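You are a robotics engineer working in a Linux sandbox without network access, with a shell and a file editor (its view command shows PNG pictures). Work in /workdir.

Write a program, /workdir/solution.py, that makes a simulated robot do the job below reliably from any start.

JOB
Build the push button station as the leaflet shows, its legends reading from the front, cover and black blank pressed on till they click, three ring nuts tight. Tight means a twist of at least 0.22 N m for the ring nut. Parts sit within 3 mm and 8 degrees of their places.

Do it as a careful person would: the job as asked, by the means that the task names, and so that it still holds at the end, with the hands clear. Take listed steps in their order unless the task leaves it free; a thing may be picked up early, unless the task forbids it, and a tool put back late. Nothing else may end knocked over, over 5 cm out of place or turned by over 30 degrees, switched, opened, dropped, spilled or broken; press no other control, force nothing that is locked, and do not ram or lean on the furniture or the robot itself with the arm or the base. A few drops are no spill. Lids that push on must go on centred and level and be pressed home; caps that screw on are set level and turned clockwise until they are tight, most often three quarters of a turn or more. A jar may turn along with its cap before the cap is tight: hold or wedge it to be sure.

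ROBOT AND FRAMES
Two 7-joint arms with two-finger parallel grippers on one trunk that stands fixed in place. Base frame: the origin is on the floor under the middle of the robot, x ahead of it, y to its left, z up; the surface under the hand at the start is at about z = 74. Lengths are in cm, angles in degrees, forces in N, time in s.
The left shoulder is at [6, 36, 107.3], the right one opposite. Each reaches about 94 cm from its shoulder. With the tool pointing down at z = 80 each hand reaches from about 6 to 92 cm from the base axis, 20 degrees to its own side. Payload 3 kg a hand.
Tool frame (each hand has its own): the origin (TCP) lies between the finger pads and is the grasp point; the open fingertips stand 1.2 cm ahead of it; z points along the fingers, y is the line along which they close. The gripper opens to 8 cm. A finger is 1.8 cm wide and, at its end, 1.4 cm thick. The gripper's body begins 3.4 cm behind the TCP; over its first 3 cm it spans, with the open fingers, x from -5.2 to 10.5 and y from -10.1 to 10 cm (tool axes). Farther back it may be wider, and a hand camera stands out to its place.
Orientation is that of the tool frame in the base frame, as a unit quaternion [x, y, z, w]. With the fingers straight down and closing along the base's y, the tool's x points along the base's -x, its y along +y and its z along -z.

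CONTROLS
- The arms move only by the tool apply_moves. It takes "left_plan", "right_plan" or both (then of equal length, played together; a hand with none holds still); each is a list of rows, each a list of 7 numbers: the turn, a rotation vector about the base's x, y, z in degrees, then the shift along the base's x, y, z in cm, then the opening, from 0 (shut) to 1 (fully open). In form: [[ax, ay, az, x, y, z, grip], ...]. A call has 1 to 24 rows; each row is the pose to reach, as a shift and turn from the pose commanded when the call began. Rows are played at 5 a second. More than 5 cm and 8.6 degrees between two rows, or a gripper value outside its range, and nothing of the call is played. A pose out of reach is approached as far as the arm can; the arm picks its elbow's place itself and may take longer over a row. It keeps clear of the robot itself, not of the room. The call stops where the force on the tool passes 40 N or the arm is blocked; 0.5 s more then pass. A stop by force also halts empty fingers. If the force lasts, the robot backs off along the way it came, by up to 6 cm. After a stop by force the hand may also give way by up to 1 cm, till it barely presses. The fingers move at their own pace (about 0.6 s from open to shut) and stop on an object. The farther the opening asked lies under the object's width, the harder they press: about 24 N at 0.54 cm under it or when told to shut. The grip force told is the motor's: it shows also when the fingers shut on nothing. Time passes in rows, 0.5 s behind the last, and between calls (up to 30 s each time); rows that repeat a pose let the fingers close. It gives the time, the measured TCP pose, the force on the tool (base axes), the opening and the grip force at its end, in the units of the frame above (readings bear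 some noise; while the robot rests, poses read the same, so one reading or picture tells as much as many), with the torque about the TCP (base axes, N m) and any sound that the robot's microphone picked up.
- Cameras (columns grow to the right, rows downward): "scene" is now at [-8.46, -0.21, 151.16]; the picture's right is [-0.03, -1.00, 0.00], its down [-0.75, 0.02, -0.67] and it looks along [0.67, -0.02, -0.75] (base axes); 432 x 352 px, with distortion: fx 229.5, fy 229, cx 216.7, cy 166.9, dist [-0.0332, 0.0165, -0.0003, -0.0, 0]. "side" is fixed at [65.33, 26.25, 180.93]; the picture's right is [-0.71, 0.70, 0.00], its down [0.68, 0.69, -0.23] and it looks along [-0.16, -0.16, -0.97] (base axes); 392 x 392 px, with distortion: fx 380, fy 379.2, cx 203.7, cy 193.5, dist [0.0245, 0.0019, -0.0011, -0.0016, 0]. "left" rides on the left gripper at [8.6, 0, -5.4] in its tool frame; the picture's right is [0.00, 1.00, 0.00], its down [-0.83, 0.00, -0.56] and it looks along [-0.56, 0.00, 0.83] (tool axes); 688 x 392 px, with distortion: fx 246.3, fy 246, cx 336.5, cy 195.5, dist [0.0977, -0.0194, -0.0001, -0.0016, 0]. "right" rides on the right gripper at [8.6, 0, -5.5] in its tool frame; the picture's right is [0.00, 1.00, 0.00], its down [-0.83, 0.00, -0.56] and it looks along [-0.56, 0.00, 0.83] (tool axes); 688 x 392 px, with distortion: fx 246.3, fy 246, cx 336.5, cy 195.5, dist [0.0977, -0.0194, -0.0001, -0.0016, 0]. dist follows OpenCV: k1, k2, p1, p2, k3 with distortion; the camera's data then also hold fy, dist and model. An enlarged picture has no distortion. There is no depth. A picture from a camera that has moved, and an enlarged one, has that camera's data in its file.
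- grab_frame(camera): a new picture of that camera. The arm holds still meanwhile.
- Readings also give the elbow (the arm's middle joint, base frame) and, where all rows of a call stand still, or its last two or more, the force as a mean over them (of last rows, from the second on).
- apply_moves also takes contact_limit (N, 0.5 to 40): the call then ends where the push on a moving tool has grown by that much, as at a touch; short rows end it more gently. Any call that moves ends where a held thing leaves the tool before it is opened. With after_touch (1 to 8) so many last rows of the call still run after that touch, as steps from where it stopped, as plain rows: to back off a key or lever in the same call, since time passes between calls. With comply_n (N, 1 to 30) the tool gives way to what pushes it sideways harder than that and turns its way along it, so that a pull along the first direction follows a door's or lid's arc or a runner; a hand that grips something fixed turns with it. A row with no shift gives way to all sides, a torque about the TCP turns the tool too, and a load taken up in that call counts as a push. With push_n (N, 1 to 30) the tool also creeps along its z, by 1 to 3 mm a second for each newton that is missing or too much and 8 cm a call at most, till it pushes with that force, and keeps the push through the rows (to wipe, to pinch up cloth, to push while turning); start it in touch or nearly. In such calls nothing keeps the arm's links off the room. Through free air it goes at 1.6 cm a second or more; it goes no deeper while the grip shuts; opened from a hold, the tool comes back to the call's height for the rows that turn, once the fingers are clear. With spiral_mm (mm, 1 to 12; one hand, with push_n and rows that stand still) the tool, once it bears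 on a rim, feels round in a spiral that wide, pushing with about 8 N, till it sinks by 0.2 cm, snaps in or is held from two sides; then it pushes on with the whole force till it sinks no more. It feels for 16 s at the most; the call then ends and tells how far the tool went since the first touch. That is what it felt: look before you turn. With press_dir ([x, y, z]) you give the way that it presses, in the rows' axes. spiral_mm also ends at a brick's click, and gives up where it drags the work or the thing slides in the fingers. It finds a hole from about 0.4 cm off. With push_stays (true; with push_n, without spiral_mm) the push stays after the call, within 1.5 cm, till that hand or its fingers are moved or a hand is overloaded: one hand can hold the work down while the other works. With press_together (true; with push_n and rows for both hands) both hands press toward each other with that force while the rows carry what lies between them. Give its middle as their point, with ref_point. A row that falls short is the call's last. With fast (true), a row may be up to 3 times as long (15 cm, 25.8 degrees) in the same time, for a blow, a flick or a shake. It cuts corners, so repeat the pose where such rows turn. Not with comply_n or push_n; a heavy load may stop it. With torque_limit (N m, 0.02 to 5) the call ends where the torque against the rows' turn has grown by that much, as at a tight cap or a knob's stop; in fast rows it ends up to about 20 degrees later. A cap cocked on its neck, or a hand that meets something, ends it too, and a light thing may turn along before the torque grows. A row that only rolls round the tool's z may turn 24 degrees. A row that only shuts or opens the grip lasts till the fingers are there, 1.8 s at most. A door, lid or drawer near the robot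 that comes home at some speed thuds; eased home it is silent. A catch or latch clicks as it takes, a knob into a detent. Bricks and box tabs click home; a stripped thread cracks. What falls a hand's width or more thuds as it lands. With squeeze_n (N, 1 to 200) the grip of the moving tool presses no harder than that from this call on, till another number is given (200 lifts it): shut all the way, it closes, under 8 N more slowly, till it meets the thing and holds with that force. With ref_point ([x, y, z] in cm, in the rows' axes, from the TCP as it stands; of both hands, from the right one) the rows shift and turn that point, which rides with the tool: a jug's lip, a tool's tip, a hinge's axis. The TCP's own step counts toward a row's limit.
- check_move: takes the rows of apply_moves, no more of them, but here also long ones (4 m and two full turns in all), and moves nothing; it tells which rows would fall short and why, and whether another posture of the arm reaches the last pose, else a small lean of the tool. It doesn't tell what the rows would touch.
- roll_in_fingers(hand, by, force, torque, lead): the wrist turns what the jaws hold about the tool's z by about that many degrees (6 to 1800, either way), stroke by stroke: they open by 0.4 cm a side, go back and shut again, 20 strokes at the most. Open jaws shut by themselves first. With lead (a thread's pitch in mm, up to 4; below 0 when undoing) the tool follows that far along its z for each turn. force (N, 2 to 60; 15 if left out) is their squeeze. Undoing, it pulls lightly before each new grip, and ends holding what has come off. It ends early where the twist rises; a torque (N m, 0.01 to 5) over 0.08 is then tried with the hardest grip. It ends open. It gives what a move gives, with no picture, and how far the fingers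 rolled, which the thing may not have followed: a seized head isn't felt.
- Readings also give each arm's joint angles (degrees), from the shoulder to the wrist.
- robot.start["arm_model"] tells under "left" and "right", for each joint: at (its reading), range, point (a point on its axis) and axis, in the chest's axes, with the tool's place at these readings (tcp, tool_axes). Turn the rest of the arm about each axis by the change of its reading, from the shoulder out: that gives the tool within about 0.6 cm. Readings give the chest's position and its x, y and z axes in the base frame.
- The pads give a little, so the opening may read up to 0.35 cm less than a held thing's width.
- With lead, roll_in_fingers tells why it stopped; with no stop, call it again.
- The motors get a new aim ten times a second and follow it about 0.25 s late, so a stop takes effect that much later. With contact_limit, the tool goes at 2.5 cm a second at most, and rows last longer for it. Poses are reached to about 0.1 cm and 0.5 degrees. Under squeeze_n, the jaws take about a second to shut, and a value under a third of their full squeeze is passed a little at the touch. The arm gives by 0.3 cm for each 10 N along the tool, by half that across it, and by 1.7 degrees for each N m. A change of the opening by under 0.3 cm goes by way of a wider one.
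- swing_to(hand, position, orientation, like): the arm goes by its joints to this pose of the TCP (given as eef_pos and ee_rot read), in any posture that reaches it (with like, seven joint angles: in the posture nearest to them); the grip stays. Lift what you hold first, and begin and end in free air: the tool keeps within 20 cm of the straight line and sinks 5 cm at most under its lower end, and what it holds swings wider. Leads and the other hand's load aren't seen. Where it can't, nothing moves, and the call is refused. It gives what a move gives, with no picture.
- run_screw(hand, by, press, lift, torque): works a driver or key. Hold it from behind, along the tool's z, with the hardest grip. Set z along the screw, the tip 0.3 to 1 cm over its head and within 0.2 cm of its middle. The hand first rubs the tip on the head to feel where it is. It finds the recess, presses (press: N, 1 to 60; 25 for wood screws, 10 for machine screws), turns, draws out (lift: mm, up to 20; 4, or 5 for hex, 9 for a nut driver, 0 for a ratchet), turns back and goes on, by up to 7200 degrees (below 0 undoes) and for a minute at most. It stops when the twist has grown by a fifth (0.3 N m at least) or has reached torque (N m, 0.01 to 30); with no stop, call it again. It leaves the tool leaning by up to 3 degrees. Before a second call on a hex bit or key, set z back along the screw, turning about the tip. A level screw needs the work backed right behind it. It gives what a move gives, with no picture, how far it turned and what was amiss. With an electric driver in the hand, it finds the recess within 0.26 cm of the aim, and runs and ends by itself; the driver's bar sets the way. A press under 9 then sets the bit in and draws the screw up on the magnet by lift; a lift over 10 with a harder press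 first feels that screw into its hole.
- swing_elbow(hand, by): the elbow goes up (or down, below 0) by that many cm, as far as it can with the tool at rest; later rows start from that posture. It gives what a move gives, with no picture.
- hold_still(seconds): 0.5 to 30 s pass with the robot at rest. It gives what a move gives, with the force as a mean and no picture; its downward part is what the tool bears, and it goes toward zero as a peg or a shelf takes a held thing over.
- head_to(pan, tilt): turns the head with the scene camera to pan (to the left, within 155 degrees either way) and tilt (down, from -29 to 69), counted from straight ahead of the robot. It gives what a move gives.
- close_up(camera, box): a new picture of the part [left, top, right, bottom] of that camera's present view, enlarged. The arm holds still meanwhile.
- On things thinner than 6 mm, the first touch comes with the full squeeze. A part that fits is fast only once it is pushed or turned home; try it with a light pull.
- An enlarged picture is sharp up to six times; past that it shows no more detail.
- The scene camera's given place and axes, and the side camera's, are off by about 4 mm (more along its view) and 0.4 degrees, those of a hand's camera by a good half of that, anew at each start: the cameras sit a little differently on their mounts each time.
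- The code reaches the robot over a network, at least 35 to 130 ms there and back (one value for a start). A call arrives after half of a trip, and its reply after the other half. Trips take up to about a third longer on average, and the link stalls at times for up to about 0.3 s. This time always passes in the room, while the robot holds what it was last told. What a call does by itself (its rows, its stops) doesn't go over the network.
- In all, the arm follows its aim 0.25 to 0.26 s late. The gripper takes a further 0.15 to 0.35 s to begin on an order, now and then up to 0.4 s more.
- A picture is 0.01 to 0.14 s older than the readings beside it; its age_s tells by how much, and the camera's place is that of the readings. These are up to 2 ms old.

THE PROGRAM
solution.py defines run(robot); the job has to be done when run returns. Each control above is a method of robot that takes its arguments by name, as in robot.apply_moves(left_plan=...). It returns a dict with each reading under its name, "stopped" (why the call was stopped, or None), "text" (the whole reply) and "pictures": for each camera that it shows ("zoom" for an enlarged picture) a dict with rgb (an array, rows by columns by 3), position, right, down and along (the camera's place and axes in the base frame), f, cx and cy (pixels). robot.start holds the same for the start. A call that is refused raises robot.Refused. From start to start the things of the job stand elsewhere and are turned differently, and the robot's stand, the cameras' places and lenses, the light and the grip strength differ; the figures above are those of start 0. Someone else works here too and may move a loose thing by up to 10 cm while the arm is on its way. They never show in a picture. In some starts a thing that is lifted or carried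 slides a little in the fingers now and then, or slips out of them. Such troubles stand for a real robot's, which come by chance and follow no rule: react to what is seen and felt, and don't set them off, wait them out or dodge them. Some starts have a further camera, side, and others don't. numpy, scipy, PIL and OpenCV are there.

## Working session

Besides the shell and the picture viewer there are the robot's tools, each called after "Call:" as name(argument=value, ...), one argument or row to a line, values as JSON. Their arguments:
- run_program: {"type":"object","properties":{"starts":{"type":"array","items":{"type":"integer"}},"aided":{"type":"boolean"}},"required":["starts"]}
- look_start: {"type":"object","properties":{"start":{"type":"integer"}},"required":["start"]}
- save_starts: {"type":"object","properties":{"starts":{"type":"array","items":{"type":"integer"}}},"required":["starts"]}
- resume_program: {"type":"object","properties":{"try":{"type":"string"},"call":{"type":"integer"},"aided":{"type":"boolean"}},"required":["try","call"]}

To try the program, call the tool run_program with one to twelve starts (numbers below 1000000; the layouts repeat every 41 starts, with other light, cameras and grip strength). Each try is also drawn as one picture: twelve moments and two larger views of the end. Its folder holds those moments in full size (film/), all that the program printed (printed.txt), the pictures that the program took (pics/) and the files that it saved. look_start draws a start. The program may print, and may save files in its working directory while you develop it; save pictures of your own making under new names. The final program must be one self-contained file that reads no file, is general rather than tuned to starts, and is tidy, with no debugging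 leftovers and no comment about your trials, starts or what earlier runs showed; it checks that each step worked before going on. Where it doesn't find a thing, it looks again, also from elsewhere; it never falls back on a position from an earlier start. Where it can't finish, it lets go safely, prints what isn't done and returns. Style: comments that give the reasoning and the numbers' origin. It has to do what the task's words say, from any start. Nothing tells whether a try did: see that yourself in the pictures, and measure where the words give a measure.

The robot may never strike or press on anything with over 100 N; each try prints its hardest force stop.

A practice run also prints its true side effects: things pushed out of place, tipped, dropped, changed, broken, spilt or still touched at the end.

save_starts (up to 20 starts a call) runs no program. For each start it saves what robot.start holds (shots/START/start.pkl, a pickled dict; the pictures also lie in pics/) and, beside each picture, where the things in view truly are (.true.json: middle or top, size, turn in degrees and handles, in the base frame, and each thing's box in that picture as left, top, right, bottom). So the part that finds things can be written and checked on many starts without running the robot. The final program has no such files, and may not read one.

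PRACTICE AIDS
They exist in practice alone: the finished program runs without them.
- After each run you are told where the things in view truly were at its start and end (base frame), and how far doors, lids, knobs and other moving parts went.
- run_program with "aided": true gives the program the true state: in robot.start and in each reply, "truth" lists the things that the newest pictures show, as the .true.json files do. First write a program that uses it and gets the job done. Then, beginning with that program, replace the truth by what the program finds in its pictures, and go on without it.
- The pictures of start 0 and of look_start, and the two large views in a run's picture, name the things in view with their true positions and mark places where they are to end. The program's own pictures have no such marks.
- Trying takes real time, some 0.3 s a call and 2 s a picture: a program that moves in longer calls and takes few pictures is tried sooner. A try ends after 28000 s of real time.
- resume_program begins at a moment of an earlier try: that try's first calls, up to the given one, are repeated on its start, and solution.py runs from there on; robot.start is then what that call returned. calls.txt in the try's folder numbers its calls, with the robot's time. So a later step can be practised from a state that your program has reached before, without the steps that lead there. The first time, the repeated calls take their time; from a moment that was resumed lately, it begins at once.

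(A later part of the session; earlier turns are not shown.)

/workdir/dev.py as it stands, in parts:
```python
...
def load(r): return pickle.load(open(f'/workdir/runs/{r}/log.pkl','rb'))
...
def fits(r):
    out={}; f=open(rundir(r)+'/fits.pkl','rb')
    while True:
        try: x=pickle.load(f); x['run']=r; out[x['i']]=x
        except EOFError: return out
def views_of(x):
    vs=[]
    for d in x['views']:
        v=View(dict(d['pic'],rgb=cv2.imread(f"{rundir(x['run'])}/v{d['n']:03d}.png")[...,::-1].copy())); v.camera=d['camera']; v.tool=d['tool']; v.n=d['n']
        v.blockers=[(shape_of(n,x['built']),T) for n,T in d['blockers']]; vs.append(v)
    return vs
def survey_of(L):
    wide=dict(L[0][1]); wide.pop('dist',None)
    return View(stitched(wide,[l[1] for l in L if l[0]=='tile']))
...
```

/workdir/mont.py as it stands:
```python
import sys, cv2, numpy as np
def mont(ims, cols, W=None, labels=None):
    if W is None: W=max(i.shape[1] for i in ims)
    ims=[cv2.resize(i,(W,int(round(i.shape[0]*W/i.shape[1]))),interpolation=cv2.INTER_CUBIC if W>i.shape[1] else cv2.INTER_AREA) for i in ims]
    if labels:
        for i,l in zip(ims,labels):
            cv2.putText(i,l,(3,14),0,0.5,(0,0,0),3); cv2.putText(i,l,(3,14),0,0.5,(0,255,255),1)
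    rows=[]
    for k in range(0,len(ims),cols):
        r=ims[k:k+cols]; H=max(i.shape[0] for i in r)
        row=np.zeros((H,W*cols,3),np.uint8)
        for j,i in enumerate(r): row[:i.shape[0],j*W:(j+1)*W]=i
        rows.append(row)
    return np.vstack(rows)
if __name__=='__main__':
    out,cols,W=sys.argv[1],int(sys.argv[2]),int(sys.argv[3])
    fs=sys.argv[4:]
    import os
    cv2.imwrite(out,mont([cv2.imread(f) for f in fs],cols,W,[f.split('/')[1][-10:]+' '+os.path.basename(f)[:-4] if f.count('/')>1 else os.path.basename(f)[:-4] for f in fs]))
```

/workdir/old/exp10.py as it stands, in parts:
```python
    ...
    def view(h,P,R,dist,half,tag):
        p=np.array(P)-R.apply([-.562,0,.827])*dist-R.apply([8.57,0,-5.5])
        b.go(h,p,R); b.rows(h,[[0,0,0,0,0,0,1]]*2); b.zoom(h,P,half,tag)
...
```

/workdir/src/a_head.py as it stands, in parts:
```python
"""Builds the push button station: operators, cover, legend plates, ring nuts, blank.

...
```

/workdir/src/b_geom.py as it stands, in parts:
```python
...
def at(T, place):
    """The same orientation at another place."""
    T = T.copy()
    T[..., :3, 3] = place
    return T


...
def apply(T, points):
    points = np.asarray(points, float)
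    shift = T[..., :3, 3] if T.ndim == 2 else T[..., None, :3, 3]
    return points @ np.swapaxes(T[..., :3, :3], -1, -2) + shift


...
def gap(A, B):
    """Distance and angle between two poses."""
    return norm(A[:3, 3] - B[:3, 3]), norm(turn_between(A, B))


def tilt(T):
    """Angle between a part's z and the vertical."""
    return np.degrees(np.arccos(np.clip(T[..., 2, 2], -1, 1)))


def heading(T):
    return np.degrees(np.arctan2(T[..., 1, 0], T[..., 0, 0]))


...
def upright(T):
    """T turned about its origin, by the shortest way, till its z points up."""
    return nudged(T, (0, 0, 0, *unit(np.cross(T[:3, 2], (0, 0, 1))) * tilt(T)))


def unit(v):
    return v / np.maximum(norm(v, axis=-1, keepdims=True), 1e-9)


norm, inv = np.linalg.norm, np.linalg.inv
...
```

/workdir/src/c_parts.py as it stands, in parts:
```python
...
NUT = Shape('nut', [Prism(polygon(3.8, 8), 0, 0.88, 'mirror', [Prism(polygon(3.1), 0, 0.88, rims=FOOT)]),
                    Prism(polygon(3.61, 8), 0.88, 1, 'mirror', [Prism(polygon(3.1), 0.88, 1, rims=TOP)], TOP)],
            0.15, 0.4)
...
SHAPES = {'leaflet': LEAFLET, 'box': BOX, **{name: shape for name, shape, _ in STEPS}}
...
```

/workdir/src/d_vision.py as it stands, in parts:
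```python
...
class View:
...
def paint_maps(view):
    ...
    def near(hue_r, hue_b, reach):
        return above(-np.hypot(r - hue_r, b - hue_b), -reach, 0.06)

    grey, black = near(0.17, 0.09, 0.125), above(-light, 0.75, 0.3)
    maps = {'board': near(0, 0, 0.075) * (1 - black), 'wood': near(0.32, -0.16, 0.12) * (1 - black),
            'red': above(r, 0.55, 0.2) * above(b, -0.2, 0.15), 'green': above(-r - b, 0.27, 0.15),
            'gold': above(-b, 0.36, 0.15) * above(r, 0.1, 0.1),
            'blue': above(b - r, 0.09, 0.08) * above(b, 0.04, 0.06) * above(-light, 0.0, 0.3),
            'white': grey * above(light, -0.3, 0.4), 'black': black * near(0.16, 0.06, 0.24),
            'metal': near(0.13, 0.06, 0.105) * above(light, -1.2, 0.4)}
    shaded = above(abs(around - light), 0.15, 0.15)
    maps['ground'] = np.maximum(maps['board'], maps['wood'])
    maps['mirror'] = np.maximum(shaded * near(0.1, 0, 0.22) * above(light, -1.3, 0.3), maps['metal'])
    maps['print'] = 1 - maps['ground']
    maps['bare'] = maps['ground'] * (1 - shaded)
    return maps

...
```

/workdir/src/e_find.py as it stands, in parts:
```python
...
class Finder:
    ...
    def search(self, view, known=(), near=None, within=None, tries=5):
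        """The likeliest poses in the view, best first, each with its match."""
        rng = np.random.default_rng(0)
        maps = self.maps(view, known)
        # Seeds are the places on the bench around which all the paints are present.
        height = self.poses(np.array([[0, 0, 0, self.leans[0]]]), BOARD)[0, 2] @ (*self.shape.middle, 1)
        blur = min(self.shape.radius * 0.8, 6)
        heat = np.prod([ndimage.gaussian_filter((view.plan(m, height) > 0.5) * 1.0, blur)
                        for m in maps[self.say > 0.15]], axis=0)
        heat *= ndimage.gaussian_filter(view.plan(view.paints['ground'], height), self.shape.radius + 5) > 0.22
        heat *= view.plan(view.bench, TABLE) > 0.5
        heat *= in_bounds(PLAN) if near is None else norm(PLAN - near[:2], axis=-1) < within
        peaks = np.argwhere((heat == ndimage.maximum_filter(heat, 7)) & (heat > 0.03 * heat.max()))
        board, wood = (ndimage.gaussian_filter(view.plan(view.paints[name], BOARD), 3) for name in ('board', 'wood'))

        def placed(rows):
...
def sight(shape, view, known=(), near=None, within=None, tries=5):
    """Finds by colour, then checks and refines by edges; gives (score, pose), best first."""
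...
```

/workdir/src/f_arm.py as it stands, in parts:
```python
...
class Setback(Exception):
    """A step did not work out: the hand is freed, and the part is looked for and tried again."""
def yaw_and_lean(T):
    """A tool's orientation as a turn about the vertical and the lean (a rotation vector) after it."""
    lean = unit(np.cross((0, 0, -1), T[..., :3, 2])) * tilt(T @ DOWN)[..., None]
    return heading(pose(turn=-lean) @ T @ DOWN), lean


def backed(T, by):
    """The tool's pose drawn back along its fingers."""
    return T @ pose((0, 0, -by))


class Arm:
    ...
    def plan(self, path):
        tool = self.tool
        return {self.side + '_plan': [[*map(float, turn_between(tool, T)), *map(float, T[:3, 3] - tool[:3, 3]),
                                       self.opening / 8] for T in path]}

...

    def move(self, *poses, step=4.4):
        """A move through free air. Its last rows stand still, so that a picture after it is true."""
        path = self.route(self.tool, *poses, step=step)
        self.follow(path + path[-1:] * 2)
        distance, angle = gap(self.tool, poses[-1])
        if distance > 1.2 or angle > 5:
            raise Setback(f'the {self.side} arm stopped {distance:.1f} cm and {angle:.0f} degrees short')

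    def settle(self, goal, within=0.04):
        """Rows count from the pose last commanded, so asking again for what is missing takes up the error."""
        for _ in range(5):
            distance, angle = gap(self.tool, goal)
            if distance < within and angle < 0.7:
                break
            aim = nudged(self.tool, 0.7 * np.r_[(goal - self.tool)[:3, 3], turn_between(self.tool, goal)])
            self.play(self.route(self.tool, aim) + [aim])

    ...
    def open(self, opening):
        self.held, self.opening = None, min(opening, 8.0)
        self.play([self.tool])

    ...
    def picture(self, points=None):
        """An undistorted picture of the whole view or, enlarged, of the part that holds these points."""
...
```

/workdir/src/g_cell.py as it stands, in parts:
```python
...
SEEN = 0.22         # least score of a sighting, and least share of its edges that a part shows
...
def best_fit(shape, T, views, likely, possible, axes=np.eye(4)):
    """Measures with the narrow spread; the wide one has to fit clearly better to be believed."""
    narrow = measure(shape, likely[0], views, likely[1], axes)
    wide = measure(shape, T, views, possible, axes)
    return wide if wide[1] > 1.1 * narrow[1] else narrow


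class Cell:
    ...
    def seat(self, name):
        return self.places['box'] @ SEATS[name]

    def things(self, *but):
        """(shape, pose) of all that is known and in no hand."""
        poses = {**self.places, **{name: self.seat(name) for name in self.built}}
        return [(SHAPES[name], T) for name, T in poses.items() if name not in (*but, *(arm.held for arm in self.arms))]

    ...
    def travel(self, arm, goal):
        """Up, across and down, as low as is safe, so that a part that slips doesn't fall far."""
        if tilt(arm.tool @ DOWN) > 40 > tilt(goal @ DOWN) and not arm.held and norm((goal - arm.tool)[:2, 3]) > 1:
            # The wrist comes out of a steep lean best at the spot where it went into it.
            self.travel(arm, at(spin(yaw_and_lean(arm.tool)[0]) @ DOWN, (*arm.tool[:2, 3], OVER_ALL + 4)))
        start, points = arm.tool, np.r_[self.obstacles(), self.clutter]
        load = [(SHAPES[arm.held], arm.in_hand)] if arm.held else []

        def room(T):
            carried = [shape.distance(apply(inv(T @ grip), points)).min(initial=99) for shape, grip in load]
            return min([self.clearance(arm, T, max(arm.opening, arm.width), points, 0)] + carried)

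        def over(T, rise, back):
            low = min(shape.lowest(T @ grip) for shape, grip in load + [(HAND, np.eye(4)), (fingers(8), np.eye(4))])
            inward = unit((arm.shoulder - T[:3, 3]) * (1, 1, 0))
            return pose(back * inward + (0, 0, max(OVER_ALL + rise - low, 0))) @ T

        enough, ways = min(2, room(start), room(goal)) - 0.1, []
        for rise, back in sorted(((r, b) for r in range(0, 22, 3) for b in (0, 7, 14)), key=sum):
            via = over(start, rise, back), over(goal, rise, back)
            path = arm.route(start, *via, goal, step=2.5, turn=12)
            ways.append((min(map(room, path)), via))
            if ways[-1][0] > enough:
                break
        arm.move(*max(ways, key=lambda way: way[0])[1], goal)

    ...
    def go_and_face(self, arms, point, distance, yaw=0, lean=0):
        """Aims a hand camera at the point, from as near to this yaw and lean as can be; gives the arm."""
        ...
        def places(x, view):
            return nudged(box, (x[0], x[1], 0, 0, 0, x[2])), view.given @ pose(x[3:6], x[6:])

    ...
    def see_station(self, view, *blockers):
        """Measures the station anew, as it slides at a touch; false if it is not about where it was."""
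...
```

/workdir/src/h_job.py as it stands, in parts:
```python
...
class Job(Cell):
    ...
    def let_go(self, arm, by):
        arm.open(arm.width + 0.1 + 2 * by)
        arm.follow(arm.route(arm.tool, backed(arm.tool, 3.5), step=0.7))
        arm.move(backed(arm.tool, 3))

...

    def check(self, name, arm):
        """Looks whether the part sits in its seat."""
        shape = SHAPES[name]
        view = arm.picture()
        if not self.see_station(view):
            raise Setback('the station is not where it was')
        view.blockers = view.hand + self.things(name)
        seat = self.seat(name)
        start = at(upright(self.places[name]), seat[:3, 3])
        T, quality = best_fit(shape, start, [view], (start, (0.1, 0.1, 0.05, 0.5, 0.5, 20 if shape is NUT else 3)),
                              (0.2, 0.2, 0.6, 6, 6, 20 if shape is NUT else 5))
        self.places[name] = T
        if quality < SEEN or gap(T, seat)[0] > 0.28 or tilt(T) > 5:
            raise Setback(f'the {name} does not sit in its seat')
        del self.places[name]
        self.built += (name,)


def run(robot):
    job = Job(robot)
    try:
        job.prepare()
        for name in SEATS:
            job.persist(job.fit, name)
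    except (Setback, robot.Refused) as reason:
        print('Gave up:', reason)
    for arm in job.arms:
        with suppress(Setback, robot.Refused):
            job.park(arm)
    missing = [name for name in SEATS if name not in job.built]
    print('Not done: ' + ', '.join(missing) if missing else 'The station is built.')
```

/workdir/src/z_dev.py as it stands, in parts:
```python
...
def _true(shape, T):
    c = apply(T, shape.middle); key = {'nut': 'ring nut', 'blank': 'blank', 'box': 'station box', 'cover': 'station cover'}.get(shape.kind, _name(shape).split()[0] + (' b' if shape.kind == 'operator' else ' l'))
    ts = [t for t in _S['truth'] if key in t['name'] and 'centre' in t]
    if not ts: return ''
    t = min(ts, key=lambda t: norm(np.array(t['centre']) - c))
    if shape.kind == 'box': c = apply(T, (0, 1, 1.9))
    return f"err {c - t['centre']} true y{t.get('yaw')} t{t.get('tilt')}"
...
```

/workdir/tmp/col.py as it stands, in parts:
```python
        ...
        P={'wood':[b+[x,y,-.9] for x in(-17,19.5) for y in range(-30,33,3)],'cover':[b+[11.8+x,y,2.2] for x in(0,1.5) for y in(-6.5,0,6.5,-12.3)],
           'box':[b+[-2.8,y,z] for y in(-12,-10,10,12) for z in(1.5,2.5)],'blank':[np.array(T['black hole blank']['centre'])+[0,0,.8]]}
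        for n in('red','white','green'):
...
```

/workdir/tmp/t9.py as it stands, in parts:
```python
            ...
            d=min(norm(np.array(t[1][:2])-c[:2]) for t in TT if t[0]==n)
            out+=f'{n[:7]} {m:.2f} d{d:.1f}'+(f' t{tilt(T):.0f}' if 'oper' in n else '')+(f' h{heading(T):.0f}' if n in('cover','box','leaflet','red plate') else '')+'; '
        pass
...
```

```bash
cd /workdir; cat > tmp/v.py <<'E'
from dev import *
F=fits('017_start4')
print({k:v for k,v in F[62]['views'][0]['pic'].items()})
s=pickle.load(open('shots/4/start.pkl','rb')); print({k:v for k,v in s['pictures']['left'].items() if k!='rgb'}, s['left_eef_pos'],s['left_ee_rot'])
E
./py tmp/v.py;  ls runs/017_start4/pics | head -3; grep -B1 "differs" runs/017_start4/log.txt | sed 's/  */ /g; s/ F .*//' | head -40
```

```text
{'position': array([44.66, 11.57, 91.5 ]), 'right': array([ 0.002,  1.   , -0.001]), 'down': array([ 0.824, -0.001,  0.566]), 'along': array([ 0.566, -0.002, -0.824]), 'f': 464.6, 'cx': 339.1, 'cy': 108.0, 'age_s': 0.051}
{'position': array([ 31.  ,  34.73, 109.1 ]), 'right': array([0.001, 1.   , 0.   ]), 'down': array([ 0.827, -0.001,  0.562]), 'along': array([ 0.562, -0.   , -0.827]), 'f': 246.3, 'cx': 336.5, 'cy': 195.5, 'fy': 246.0, 'dist': array([ 0.098, -0.019, -0.   , -0.002,  0.   ]), 'model': 'radial', 'age_s': 0.03} [39.61, 34.69, 103.46] [0.0, 1.0, 0.0, 0.0]
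000_left.json
000_left.png
000_right.json
[10 27s] travel.move l 17 [47.09 3.07 92.85] y0.0 l0.0
[11 27s] picture v5 tool differs [0.03 0.05 0.03] 0.05
--
[13 31s] travel.move l 13 [52.5 5.31 87.76] y-79.8 l0.2
[14 31s] picture v6 tool differs [-0.07 0.01 0.05] 0.10
[16 35s] travel.move l 17 [56.15 2.84 87.54] y0.0 l29.9
[17 35s] picture v7 tool differs [-0.1 0.04 0.02] 0.04
[19 38s] travel.move l 12 [50.96 1.1 87.78] y39.9 l0.3
[20 38s] picture v8 tool differs [0.04 0.07 0.02] 0.01
--
[23 47s] travel.move r 18 [46.8 3.13 93.22] y0.0 l0.0
[24 47s] picture v9 tool differs [-0. 0.04 -0.04] 0.02
--
[26 50s] travel.move r 8 [51.03 4.73 87.88] y-40.0 l0.2
[27 50s] picture v10 tool differs [ 0.03 0.03 -0.02] 0.12
[29 53s] travel.move r 12 [56.3 2.95 87.77] y0.1 l29.5
[30 53s] picture v11 tool differs [-0.03 0.04 -0.01] 0.08
[32 57s] travel.move r 17 [52.55 0.24 87.94] y79.8 l0.4
[33 57s] picture v12 tool differs [-0.07 -0.08 -0.02] 0.12
--
[36 65s] travel.move l 12 [38.65 25.69 89.83] y0.3 l0.2
[37 65s] picture v13 tool differs [ 0.02 -0. 0.03] 0.06
--
[39 67s] travel.move l 5 [42.04 25.7 86.61] y-18.2 l0.7
[40 67s] picture v14 tool differs [-0.02 0.01 0.03] 0.04
--
[47 78s] travel.move l 9 [52.59 11.69 86.69] y-0.0 l0.3
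[48 78s] picture v15 tool differs [0.01 0. 0.03] 0.07
--
[59 95s] CHECK white operator left (wall 91)
[60 95s] picture v16 tool differs [ 0.03 -0. 0.02] 0.03
--
[62 97s] travel.move l 8 [39.57 34.15 89.73] y-0.1 l14.9
[63 97s] picture v17 tool differs [-0.06 0.01 0.02] 0.05
--
[72 106s] travel.move l 11 [37.93 31.29 89.45] y59.9 l0.1
[73 106s] picture v22 tool differs [0.04 0.12 0.05] 0.08
--
[81 120s] travel.move l 15 [52.66 5.22 86.62] y-89.8 l0.2
[82 120s] picture v24 tool differs [-0.05 0. 0.06] 0.09
```

```bash
cd /workdir; python3 - <<'E'
p='/workdir/src/d_vision.py'; s=open(p).read()
s=s.replace("black * near(0.16, 0.06, 0.24)","black * near(0.3, -0.05, 0.38)")
open(p,'w').write(s)
p='/workdir/src/e_find.py'; s=open(p).read()
s=s.replace("view.plan(m, height) > 0.5) * 1.0, blur)","view.plan(m * view.bench, height) > 0.5) * 1.0, blur)")
open(p,'w').write(s)
p='/workdir/src/f_arm.py'; s=open(p).read()
s=s.replace("path + path[-1:] * 2)","path + path[-1:] * rest)").replace("def move(self, *poses, step=4.4):","def move(self, *poses, step=4.4, rest=1):")
s=s.replace('''"""A move through free air. Its last rows stand still, so that a picture after it is true."""''','''"""A move through free air. Before a picture the arm needs about 4 rows to come to rest."""''')
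s=s.replace('''            distance, angle = gap(self.tool, goal)
            if distance < within and angle < 0.7:
                break
''','''            off = (goal - self.tool)[:3, 3]
            if norm(off * (1, 1, 0.5)) < within and gap(self.tool, goal)[1] < 0.7:
                break
''').replace("0.7 * np.r_[(goal - self.tool)[:3, 3], turn_between","0.7 * np.r_[off, turn_between")
open(p,'w').write(s)
p='/workdir/src/g_cell.py'; s=open(p).read()
s=s.replace("key=lambda way: way[0])[1], goal)","key=lambda way: way[0])[1], goal, rest=4)")
open(p,'w').write(s)
p='/workdir/src/h_job.py'; s=open(p).read()
s=s.replace("arm.move(backed(arm.tool, 3))","arm.move(backed(arm.tool, 3), rest=3)")
a=s.index("    def check(self"); b=s.index("def run(robot)")
s=s[:a]+'''    def check(self, name, arm):
        """Looks whether the part sits in its seat. One view tells depth badly, so doubt calls for more."""
        shape, views = SHAPES[name], []
        turn = 20 if shape is NUT else 3
        for yaw in (None, 70, -70):
            if views:
                self.go_and_face([arm], self.seat(name)[:3, 3], 16, yaw_and_lean(views[0].tool)[0] + yaw)
            views.append(arm.picture(apply(self.seat(name), shape.corners * (1, 1, 1) + 5 * unit(shape.corners * (1, 1, 0)))))
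            if not self.see_station(views[-1]):
                raise Setback('the station is not where it was')
            views[-1].blockers = views[-1].hand + self.things(name)
            seated = at(upright(self.places[name]), self.seat(name)[:3, 3])
            T, quality = best_fit(shape, seated, views, (seated, (0.1, 0.1, 0.05, 0.5, 0.5, turn)), (0.2, 0.2, 0.6, 6, 6, turn))
            if quality > 1.5 * SEEN and gap(T, seated)[0] < 0.25 and tilt(T) < 4:
                del self.places[name]
                self.built += (name,)
                return
        self.places[name] = T
        raise Setback(f'the {name} does not sit in its seat')


'''+s[b:]
open(p,'w').write(s)
E
cat > reg.py <<'E'
"""reg.py run... : replays the first survey of these runs and compares with the layout's truth"""
from dev import *
import json,re,os
from multiprocessing import Pool
def key(n): return {'ring nut':'nut','black hole blank':'blank','station box':'box','station cover':'cover'}.get(n,n.replace(' button','').replace(' legend',''))
def truth(s):
    TT={}
    for f in glob.glob(f'shots/{s%41}/pics/*.true.json'):
        j=json.load(open(f)); j=j if isinstance(j,list) else j.get('things',j)
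        for t in j: TT[(key(t['name']),tuple(t['centre']))]=t
    return TT
def one(r):
    s=int(re.search(r'start(\d+)',r)[1]); TT=truth(s)
    if not TT: return r+' no truth'
    v=views_of(fits(r)[1])[0] if os.path.exists(f'runs/{r}/fits.pkl') else survey_of(load(r))
    known=[]; out=''; t0=time.time(); low=9; fp=0
    for n in sorted(SHAPES,key=lambda n:-SHAPES[n].radius):
        f=sight(SHAPES[n],v,known,tries=7); k=n if 'nut' not in n else 'nut'
        ds=[min([norm(np.array(t[1][:2])-apply(T,SHAPES[n].middle)[:2]) for t in TT if t[0]==k] or [0]) for m,T in f]
        fp=max([fp]+[m for (m,T),d in zip(f,ds) if d>4])
        if not f: out+=f'{n}: NONE; '; continue
        m,T=f[0]
        if m>.6*SEEN: known.append((SHAPES[n],T))
        if ds[0]>2.2 or m<.3: out+=f'{n}: {m:.2f} d{ds[0]:.1f}; '
        elif n in('box','red plate','green plate','white plate') and abs(heading(T))>10: out+=f'{n}: h{heading(T):.0f}; '
    return f'{r} {time.time()-t0:.0f}s fp{fp:.2f} '+out
if __name__=='__main__':
    rs=sorted({os.path.basename(d) for a in sys.argv[1:] for d in glob.glob(f'runs/{a}*')})
    with Pool(min(os.cpu_count(),8)) as p:
        for o in p.imap(one,rs): print(o)
E
nproc; ./py reg.py 012 013 016 017; python3 build.py
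```

```text
2
012_start0 11s fp0.27 leaflet: 0.64 d2.2; 
012_start16 12s fp0.73 leaflet: 0.73 d4.1; red operator: 0.32 d2.4; 
012_start18 9s fp0.31 
012_start5 10s fp0.29 
013_start0 10s fp0.30 leaflet: 0.68 d2.4; 
013_start14 11s fp0.44 
013_start9 10s fp0.36 green plate: 0.18 d2.5; 
016_start2 10s fp0.32 leaflet: 0.70 d3.4; 
017_start1 11s fp0.32 
017_start3 10s fp0.30 
017_start4 10s fp0.32 
1480 lines
```

```bash
cd /workdir; ls; wc -l src/*.py; cat src/a_head.py src/b_geom.py src/c_parts.py
```

```text
build.py
dev.py
lg.sh
mont.py
old
pics
py
reg.py
runs
shots
show.py
solution.py
src
start0
tmp
tr.py
tune.py
vis.py
   16 src/a_head.py
  191 src/b_geom.py
   94 src/c_parts.py
  247 src/d_vision.py
  138 src/e_find.py
  156 src/f_arm.py
  212 src/g_cell.py
  299 src/h_job.py
  120 src/z_dev.py
 1473 total
"""Builds the push button station: operators, cover, legend plates, ring nuts, blank.

Every part is described as a few prisms. The same description serves to find
the part by its colours, to measure its pose by its edges (on the bench and in
the fingers) and to keep the hand clear of it. Lengths are in cm, angles in
degrees, forces in N, torques in N m; a pose is a 4 x 4 matrix.
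"""
from collections import namedtuple
from contextlib import suppress
from functools import cached_property, lru_cache

import cv2
import numpy as np
from scipy import ndimage, spatial
from scipy.spatial.transform import Rotation


# ---------------------------------------------------------------- poses

def pose(place=(0, 0, 0), turn=(0, 0, 0)):
    """Pose from a place and a rotation vector; both may be stacks."""
    place, turn = np.asarray(place, float), np.asarray(turn, float)
    T = np.tile(np.eye(4), np.broadcast_shapes(place.shape, turn.shape)[:-1] + (1, 1))
    T[..., :3, :3] = Rotation.from_rotvec(turn.reshape(-1, 3), degrees=True).as_matrix().reshape(*turn.shape, 3)
    T[..., :3, 3] = place
    return T


def spin(angle):
    return pose(turn=np.multiply.outer(angle, (0, 0, 1)))


def at(T, place):
    """The same orientation at another place."""
    T = T.copy()
    T[..., :3, 3] = place
    return T


def raised(T, by):
    return pose((0, 0, by)) @ T


def nudged(T, x):
    """T shifted by x[:3] and turned about its own origin by x[3:6], in the outer axes."""
    x = np.asarray(x, float)
    return at(pose(turn=x[..., 3:6]) @ T, T[..., :3, 3] + x[..., :3])


def apply(T, points):
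    points = np.asarray(points, float)
    shift = T[..., :3, 3] if T.ndim == 2 else T[..., None, :3, 3]
    return points @ np.swapaxes(T[..., :3, :3], -1, -2) + shift


def turn_between(A, B):
    return Rotation.from_matrix(B[:3, :3] @ A[:3, :3].T).as_rotvec(degrees=True)


def gap(A, B):
    """Distance and angle between two poses."""
    return norm(A[:3, 3] - B[:3, 3]), norm(turn_between(A, B))


def tilt(T):
    """Angle between a part's z and the vertical."""
    return np.degrees(np.arccos(np.clip(T[..., 2, 2], -1, 1)))


def heading(T):
    return np.degrees(np.arctan2(T[..., 1, 0], T[..., 0, 0]))


def wrapped(angle):
    return (angle + 180) % 360 - 180


def upright(T):
    """T turned about its origin, by the shortest way, till its z points up."""
    return nudged(T, (0, 0, 0, *unit(np.cross(T[:3, 2], (0, 0, 1))) * tilt(T)))


def unit(v):
    return v / np.maximum(norm(v, axis=-1, keepdims=True), 1e-9)


norm, inv = np.linalg.norm, np.linalg.inv
DOWN = pose(turn=(0, 180, 0))       # fingers down, closing along y, camera on the robot's side


# ---------------------------------------------------------------- shapes

def polygon(across, sides=32):
    """Regular outline, `across` wide over its flats; 32 sides stand for a circle."""
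    angle = (np.arange(sides) + 0.5) * 2 * np.pi / sides
    return np.c_[np.cos(angle), np.sin(angle)] * across / 2 / np.cos(np.pi / sides)


def rectangle(deep, wide, radius=0.0):
    corners = np.array([(1, 1), (-1, 1), (-1, -1), (1, -1)]) * (deep / 2 - radius, wide / 2 - radius)
    if not radius:
        return corners
    angle = np.radians(90 * np.arange(4)[:, None] + np.linspace(0, 90, 4))
    return (corners[:, None] + radius * np.stack([np.cos(angle), np.sin(angle)], -1)).reshape(-1, 2)


class Prism:
    """A convex outline (anticlockwise) drawn up from z0 to z1, less the prisms in `cuts`."""

    def __init__(self, outline, z0, z1, paint=None, cuts=(), rims=(True, True)):
        self.outline, self.z0, self.z1 = outline, z0, z1
        self.paint, self.cuts, self.rims = paint, cuts, rims
        self.sides = np.roll(outline, -1, 0) - outline
        self.outward = np.c_[unit(self.sides)[:, ::-1] * (1, -1), np.zeros(len(outline))]
        self.normals = np.r_[self.outward, [(0, 0, 1), (0, 0, -1)]]
        self.offsets = np.r_[(self.outward[:, :2] * outline).sum(1), z1, -z0]

    def shifted(self, by):
        return Prism(self.outline + by[:2], self.z0 + by[2], self.z1 + by[2], self.paint,
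                     [cut.shifted(by) for cut in self.cuts], self.rims)

    def distance(self, points):
        """Signed distance, a little too short off the corners."""
        d = (points @ self.normals.T - self.offsets).max(-1)
        for cut in self.cuts:
            d = np.maximum(d, -cut.distance(points) + 1e-3)
        return d

    def span(self, origins, rays):
        rate = rays @ self.normals.T + 1e-12
        t = (self.offsets - origins @ self.normals.T) / rate
        return np.where(rate < 0, t, 0).max(1), np.where(rate > 0, t, 1e9).min(1)

    def blocks(self, origins, rays):
        enter, leave = self.span(origins, rays)
        blocked = (leave - enter > 0.02) & (leave > 0.06)
        for cut in self.cuts:
            first, last = cut.span(origins, rays)
            blocked &= ~((first < enter + 0.03) & (last > leave - 0.03))
        return blocked

    def around(self, step):
        """Points along the outline, and the side that each lies on."""
        counts = np.maximum(1, np.round(norm(self.sides, axis=1) / step)).astype(int)
        side = np.repeat(np.arange(len(counts)), counts)
        share = np.concatenate([(np.arange(n) + 0.5) / n for n in counts])
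        return self.outline[side] + share[:, None] * self.sides[side], side, counts

    def edges(self, step):
        """Rows of point, direction and, for a smooth side, the normals that meet there."""
        rows = []
        xy, side, _ = self.around(step)
        for z, seen in zip((self.z0, self.z1), self.rims):
            if seen:
                rows.append(np.c_[xy, np.full(len(xy), z), unit(self.sides)[side], np.zeros((len(xy), 7))])
        before = np.roll(self.outward, 1, 0)
        smooth = ((before * self.outward).sum(1) > 0.8)[:, None]
        for z in np.arange(self.z0 + step / 2, self.z1 - step / 4, step) if all(self.rims) else ():
            rows.append(np.c_[self.outline, np.tile((z, 0, 0, 1), (len(before), 1)),
                              before * smooth, self.outward * smooth])
        return np.concatenate([np.zeros((0, 12))] + rows + [cut.edges(step) for cut in self.cuts])

    def skin(self, step):
        """Rows of point, normal and area that cover the surface."""
        xy, side, counts = self.around(step)
        levels = max(1, round((self.z1 - self.z0) / step))
        height = (self.z1 - self.z0) / levels
        area = (norm(self.sides, axis=1) / counts)[side] * height
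        every = max(1, int(step * height / area.mean()))
        rows = [np.c_[xy, np.full(len(xy), self.z0 + (k + 0.5) * height), self.outward[side], area * every][::every]
                for k in range(levels)]
        low, size = self.outline.min(0), np.ptp(self.outline, axis=0)
        n = np.maximum(1, np.round(size / step * (1.5 if self.cuts else 1))).astype(int)
        grid = low + (np.indices(n).reshape(2, -1).T + 0.5) * size / n
        for z, up in ((self.z1, 1), (self.z0, -1)):
            face = np.c_[grid, np.tile((z, 0, 0, up, np.prod(size / n)), (len(grid), 1))]
            rows.append(face[self.distance(face[:, :3] - (0, 0, 0.01 * up)) < 0])
        return np.concatenate(rows)


class Shape:
    """A part made of prisms. Its origin is the middle of its foot, x points to the back."""

    def __init__(self, kind, prisms, edge_step=0.2, skin_step=0.7):
        self.kind, self.prisms = kind, prisms
        self.edges = np.concatenate([p.edges(edge_step) for p in prisms])
        skins = [p.skin(skin_step) for p in prisms]
        self.skin = np.concatenate(skins)
        self.paint = np.repeat([p.paint for p in prisms], [len(s) for s in skins])
        self.corners = np.concatenate([np.c_[p.outline, np.full(len(p.outline), z)]
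                                       for p in prisms for z in (p.z0, p.z1)])
        self.points = np.r_[self.skin[:, :3], self.edges[::len(self.edges) // 200 + 1, :3]]
        self.middle = (self.corners.min(0) + self.corners.max(0)) / 2
        self.radius = norm(self.corners - self.middle, axis=1).max()

    def distance(self, points):
        return np.min([p.distance(points) for p in self.prisms], axis=0)

    def lowest(self, T):
        return apply(T, self.corners)[..., 2].min(-1)

    def hides(self, points, rays):
        along = np.maximum(((self.middle - points) * rays).sum(1), 0)
        hidden = norm(points + along[:, None] * rays - self.middle, axis=1) < self.radius
        hidden[hidden] = np.any([p.blocks(points[hidden], rays[hidden]) for p in self.prisms], axis=0)
        return hidden


# ---------------------------------------------------------------- the kit
# Sizes were measured in close pictures of the parts and with the fingers.

TABLE, BOARD = 74.0, 74.9                       # heights of the table and of the kit board on it
RAILS = {'cover': 0.8, 'plate': 0.9}            # heights of the rails that these lie on
COLOURS = ('white', 'green', 'red')             # the leaflet's order, from the gland end
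HOLES = [(-0.4, y) for y in (9.78, 3.26, -3.26, -9.78)]     # the last is the blank's
TOP, FOOT = (False, True), (True, False)        # which rim of a prism shows as an edge


def operator_shape(colour):
    """Contact block, coloured band, flange, threaded barrel, bezel and cap."""
    return Shape('operator', [
        Prism(rectangle(3.52, 3.52), 0, 2.1, 'black'), Prism(rectangle(3.38, 3.38, 0.3), 2.1, 3.21, colour),
        Prism(rectangle(3.77, 3.77, 0.3), 3.21, 3.64, 'metal'), Prism(polygon(2.98), 3.64, 5.82, 'metal'),
        Prism(polygon(2.83), 5.82, 6.04, 'metal', rims=TOP), Prism(polygon(2.4), 6.04, 6.64, colour),
        Prism(polygon(2.2), 6.64, 6.8, colour, rims=TOP)])


def plate_shape(colour):
    """The hole lies toward the front, the legend behind it."""
    hole = Prism(polygon(3.12) + (-0.6, 0), 0, 0.28)
    return Shape('plate', [Prism(rectangle(5.11, 4.4, 0.3), 0, 0.28, colour, [hole])], skin_step=0.5)


BOX = Shape('box', [Prism(rectangle(5.54, 26.98), -0.05, 3.8, 'blue', [Prism(rectangle(5.08, 26.3), 0.64, 3.8)]),
                    Prism(rectangle(2.2, 1.9) + (0, 14.45), 0.9, 3.1, 'gold', rims=(False, False))]
            + [Prism(rectangle(4.26, 4.26) + hole, 0.64, 1.71, 'blue',
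                     [Prism(rectangle(3.78, 3.78) + hole, 0.64, 1.71, rims=FOOT)]) for hole in HOLES[:3]], 0.4, 1.2)
COVER = Shape('cover', [Prism(rectangle(5.59, 27), 0.49, 1.45, 'white',
                              [Prism(polygon(3.12) + hole, 0.49, 1.45, rims=TOP) for hole in HOLES])], 0.4, 1.0)
NUT = Shape('nut', [Prism(polygon(3.8, 8), 0, 0.88, 'mirror', [Prism(polygon(3.1), 0, 0.88, rims=FOOT)]),
                    Prism(polygon(3.61, 8), 0.88, 1, 'mirror', [Prism(polygon(3.1), 0.88, 1, rims=TOP)], TOP)],
            0.15, 0.4)
BLANK = Shape('blank', [Prism(polygon(2.98), 0, 0.72, 'black'), Prism(polygon(3.8), 0.72, 1.52, 'black'),
                        Prism(polygon(3.5), 1.52, 1.72, 'black', rims=TOP)])
LEAFLET = Shape('leaflet', [Prism(rectangle(29.7, 42), 0, 0.1, 'print')], 0.8, 1.5)

# The parts in the leaflet's order: name, shape and seat in the box's frame.
STATIONS = list(zip(COLOURS, HOLES))
STEPS = ([(c + ' operator', operator_shape(c), (x, y, 0.62)) for c, (x, y) in STATIONS]
         + [('cover', COVER, (0, 0, 3.4))]
         + [(c + ' plate', plate_shape(c), (x + 0.6, y, 4.87)) for c, (x, y) in STATIONS]
         + [(c + ' nut', NUT, (x, y, 5.15)) for c, (x, y) in STATIONS]
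         + [('blank', BLANK, (*HOLES[3], 4.13))])
SHAPES = {'leaflet': LEAFLET, 'box': BOX, **{name: shape for name, shape, _ in STEPS}}
SEATS = {name: pose(seat) for name, _, seat in STEPS}

# width: between the fingers. turns: in how many ways it fits its seat. Heights over the seat:
# hover, where the camera sees past the part; entry, where the close fit begins; stop, how far
# it goes down in the fingers.
Handling = namedtuple('Handling', 'width turns hover entry stop')
HANDLING = {'operator': Handling(2.98, 4, 6.0, 1.1, 0.0), 'cover': Handling(5.59, 1, 7.0, 2.3, 0.0),
            'plate': Handling(4.4, 1, 5.5, 1.8, 0.45), 'nut': Handling(3.8, 8, 5.3, 1.5, 0.45),
            'blank': Handling(3.8, 12, 4.0, 0.75, 0.0)}


def grasps(kind):
    """Tool poses in the part's frame, and a price for each."""
    if kind == 'operator':
        # By the barrel, the fingertip's corner 0.25 cm over the flange. A slanted grasp gains
        # reach, and stands a lying operator up.
        turn, slant = np.reshape(np.meshgrid(range(0, 360, 30), (0, 15, -15, 30, -30, 45, -45, 55, -55, 70, -70)), (2, -1))
        height = 3.89 + 1.2 * np.cos(np.radians(slant)) + 0.9 * abs(np.sin(np.radians(slant)))
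        price = abs(slant) / 15 + 0.5 * (turn % 90 > 0)
    else:
        # The fingertips stay over the underside of cover, nut and blank's head. They reach
        # past a plate, unless it lies flat on the bench.
        turns, heights = {'cover': ((90, 270), 1.8), 'plate': ((0, 180), (0.75, 1.24)),
                          'nut': (range(0, 360, 45), 1.38), 'blank': (range(0, 360, 30), 2.1)}[kind]
        turn, height = np.reshape(np.meshgrid(turns, heights), (2, -1))
        slant, price = 0 * turn, 10 * (height - height.min())
    return spin(turn) @ pose(np.outer(height, (0, 0, 1)), np.outer(slant, (0, 1, 0))) @ DOWN, price


@lru_cache(None)
def station_shape(built):
    """The box with the named parts in their seats."""
    prisms = [prism.shifted(SEATS[name][:3, 3]) for name in built for prism in SHAPES[name].prisms]
    return Shape('box', BOX.prisms + prisms, 0.4, 1.2) if built else BOX


@lru_cache(None)
def fingers(opening):
    """The two fingers in the tool frame: 1.8 wide, 1.4 thick at the end, stouter behind it."""
    return Shape('hand', [Prism(rectangle(wide, thick) + (0, side * (opening / 2 + inset + thick / 2)), z0, z1)
                          for side in (1, -1)
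                          for wide, thick, inset, z0, z1 in ((1.8, 1.4, 0, -0.9, 1.2), (2, 2.2, 0.2, -3.4, -0.9))], 2, 2)


# The gripper's body, its camera and the wrist, in the tool frame.
HAND = Shape('hand', [Prism(rectangle(10.4, 20.2, 3), -11, -3.4), Prism(rectangle(5.5, 6) + (7.75, 0), -11, -3.4),
                      Prism(polygon(11, 12), -14, -11), Prism(polygon(16, 12), -28, -14)], 3, 3)
```

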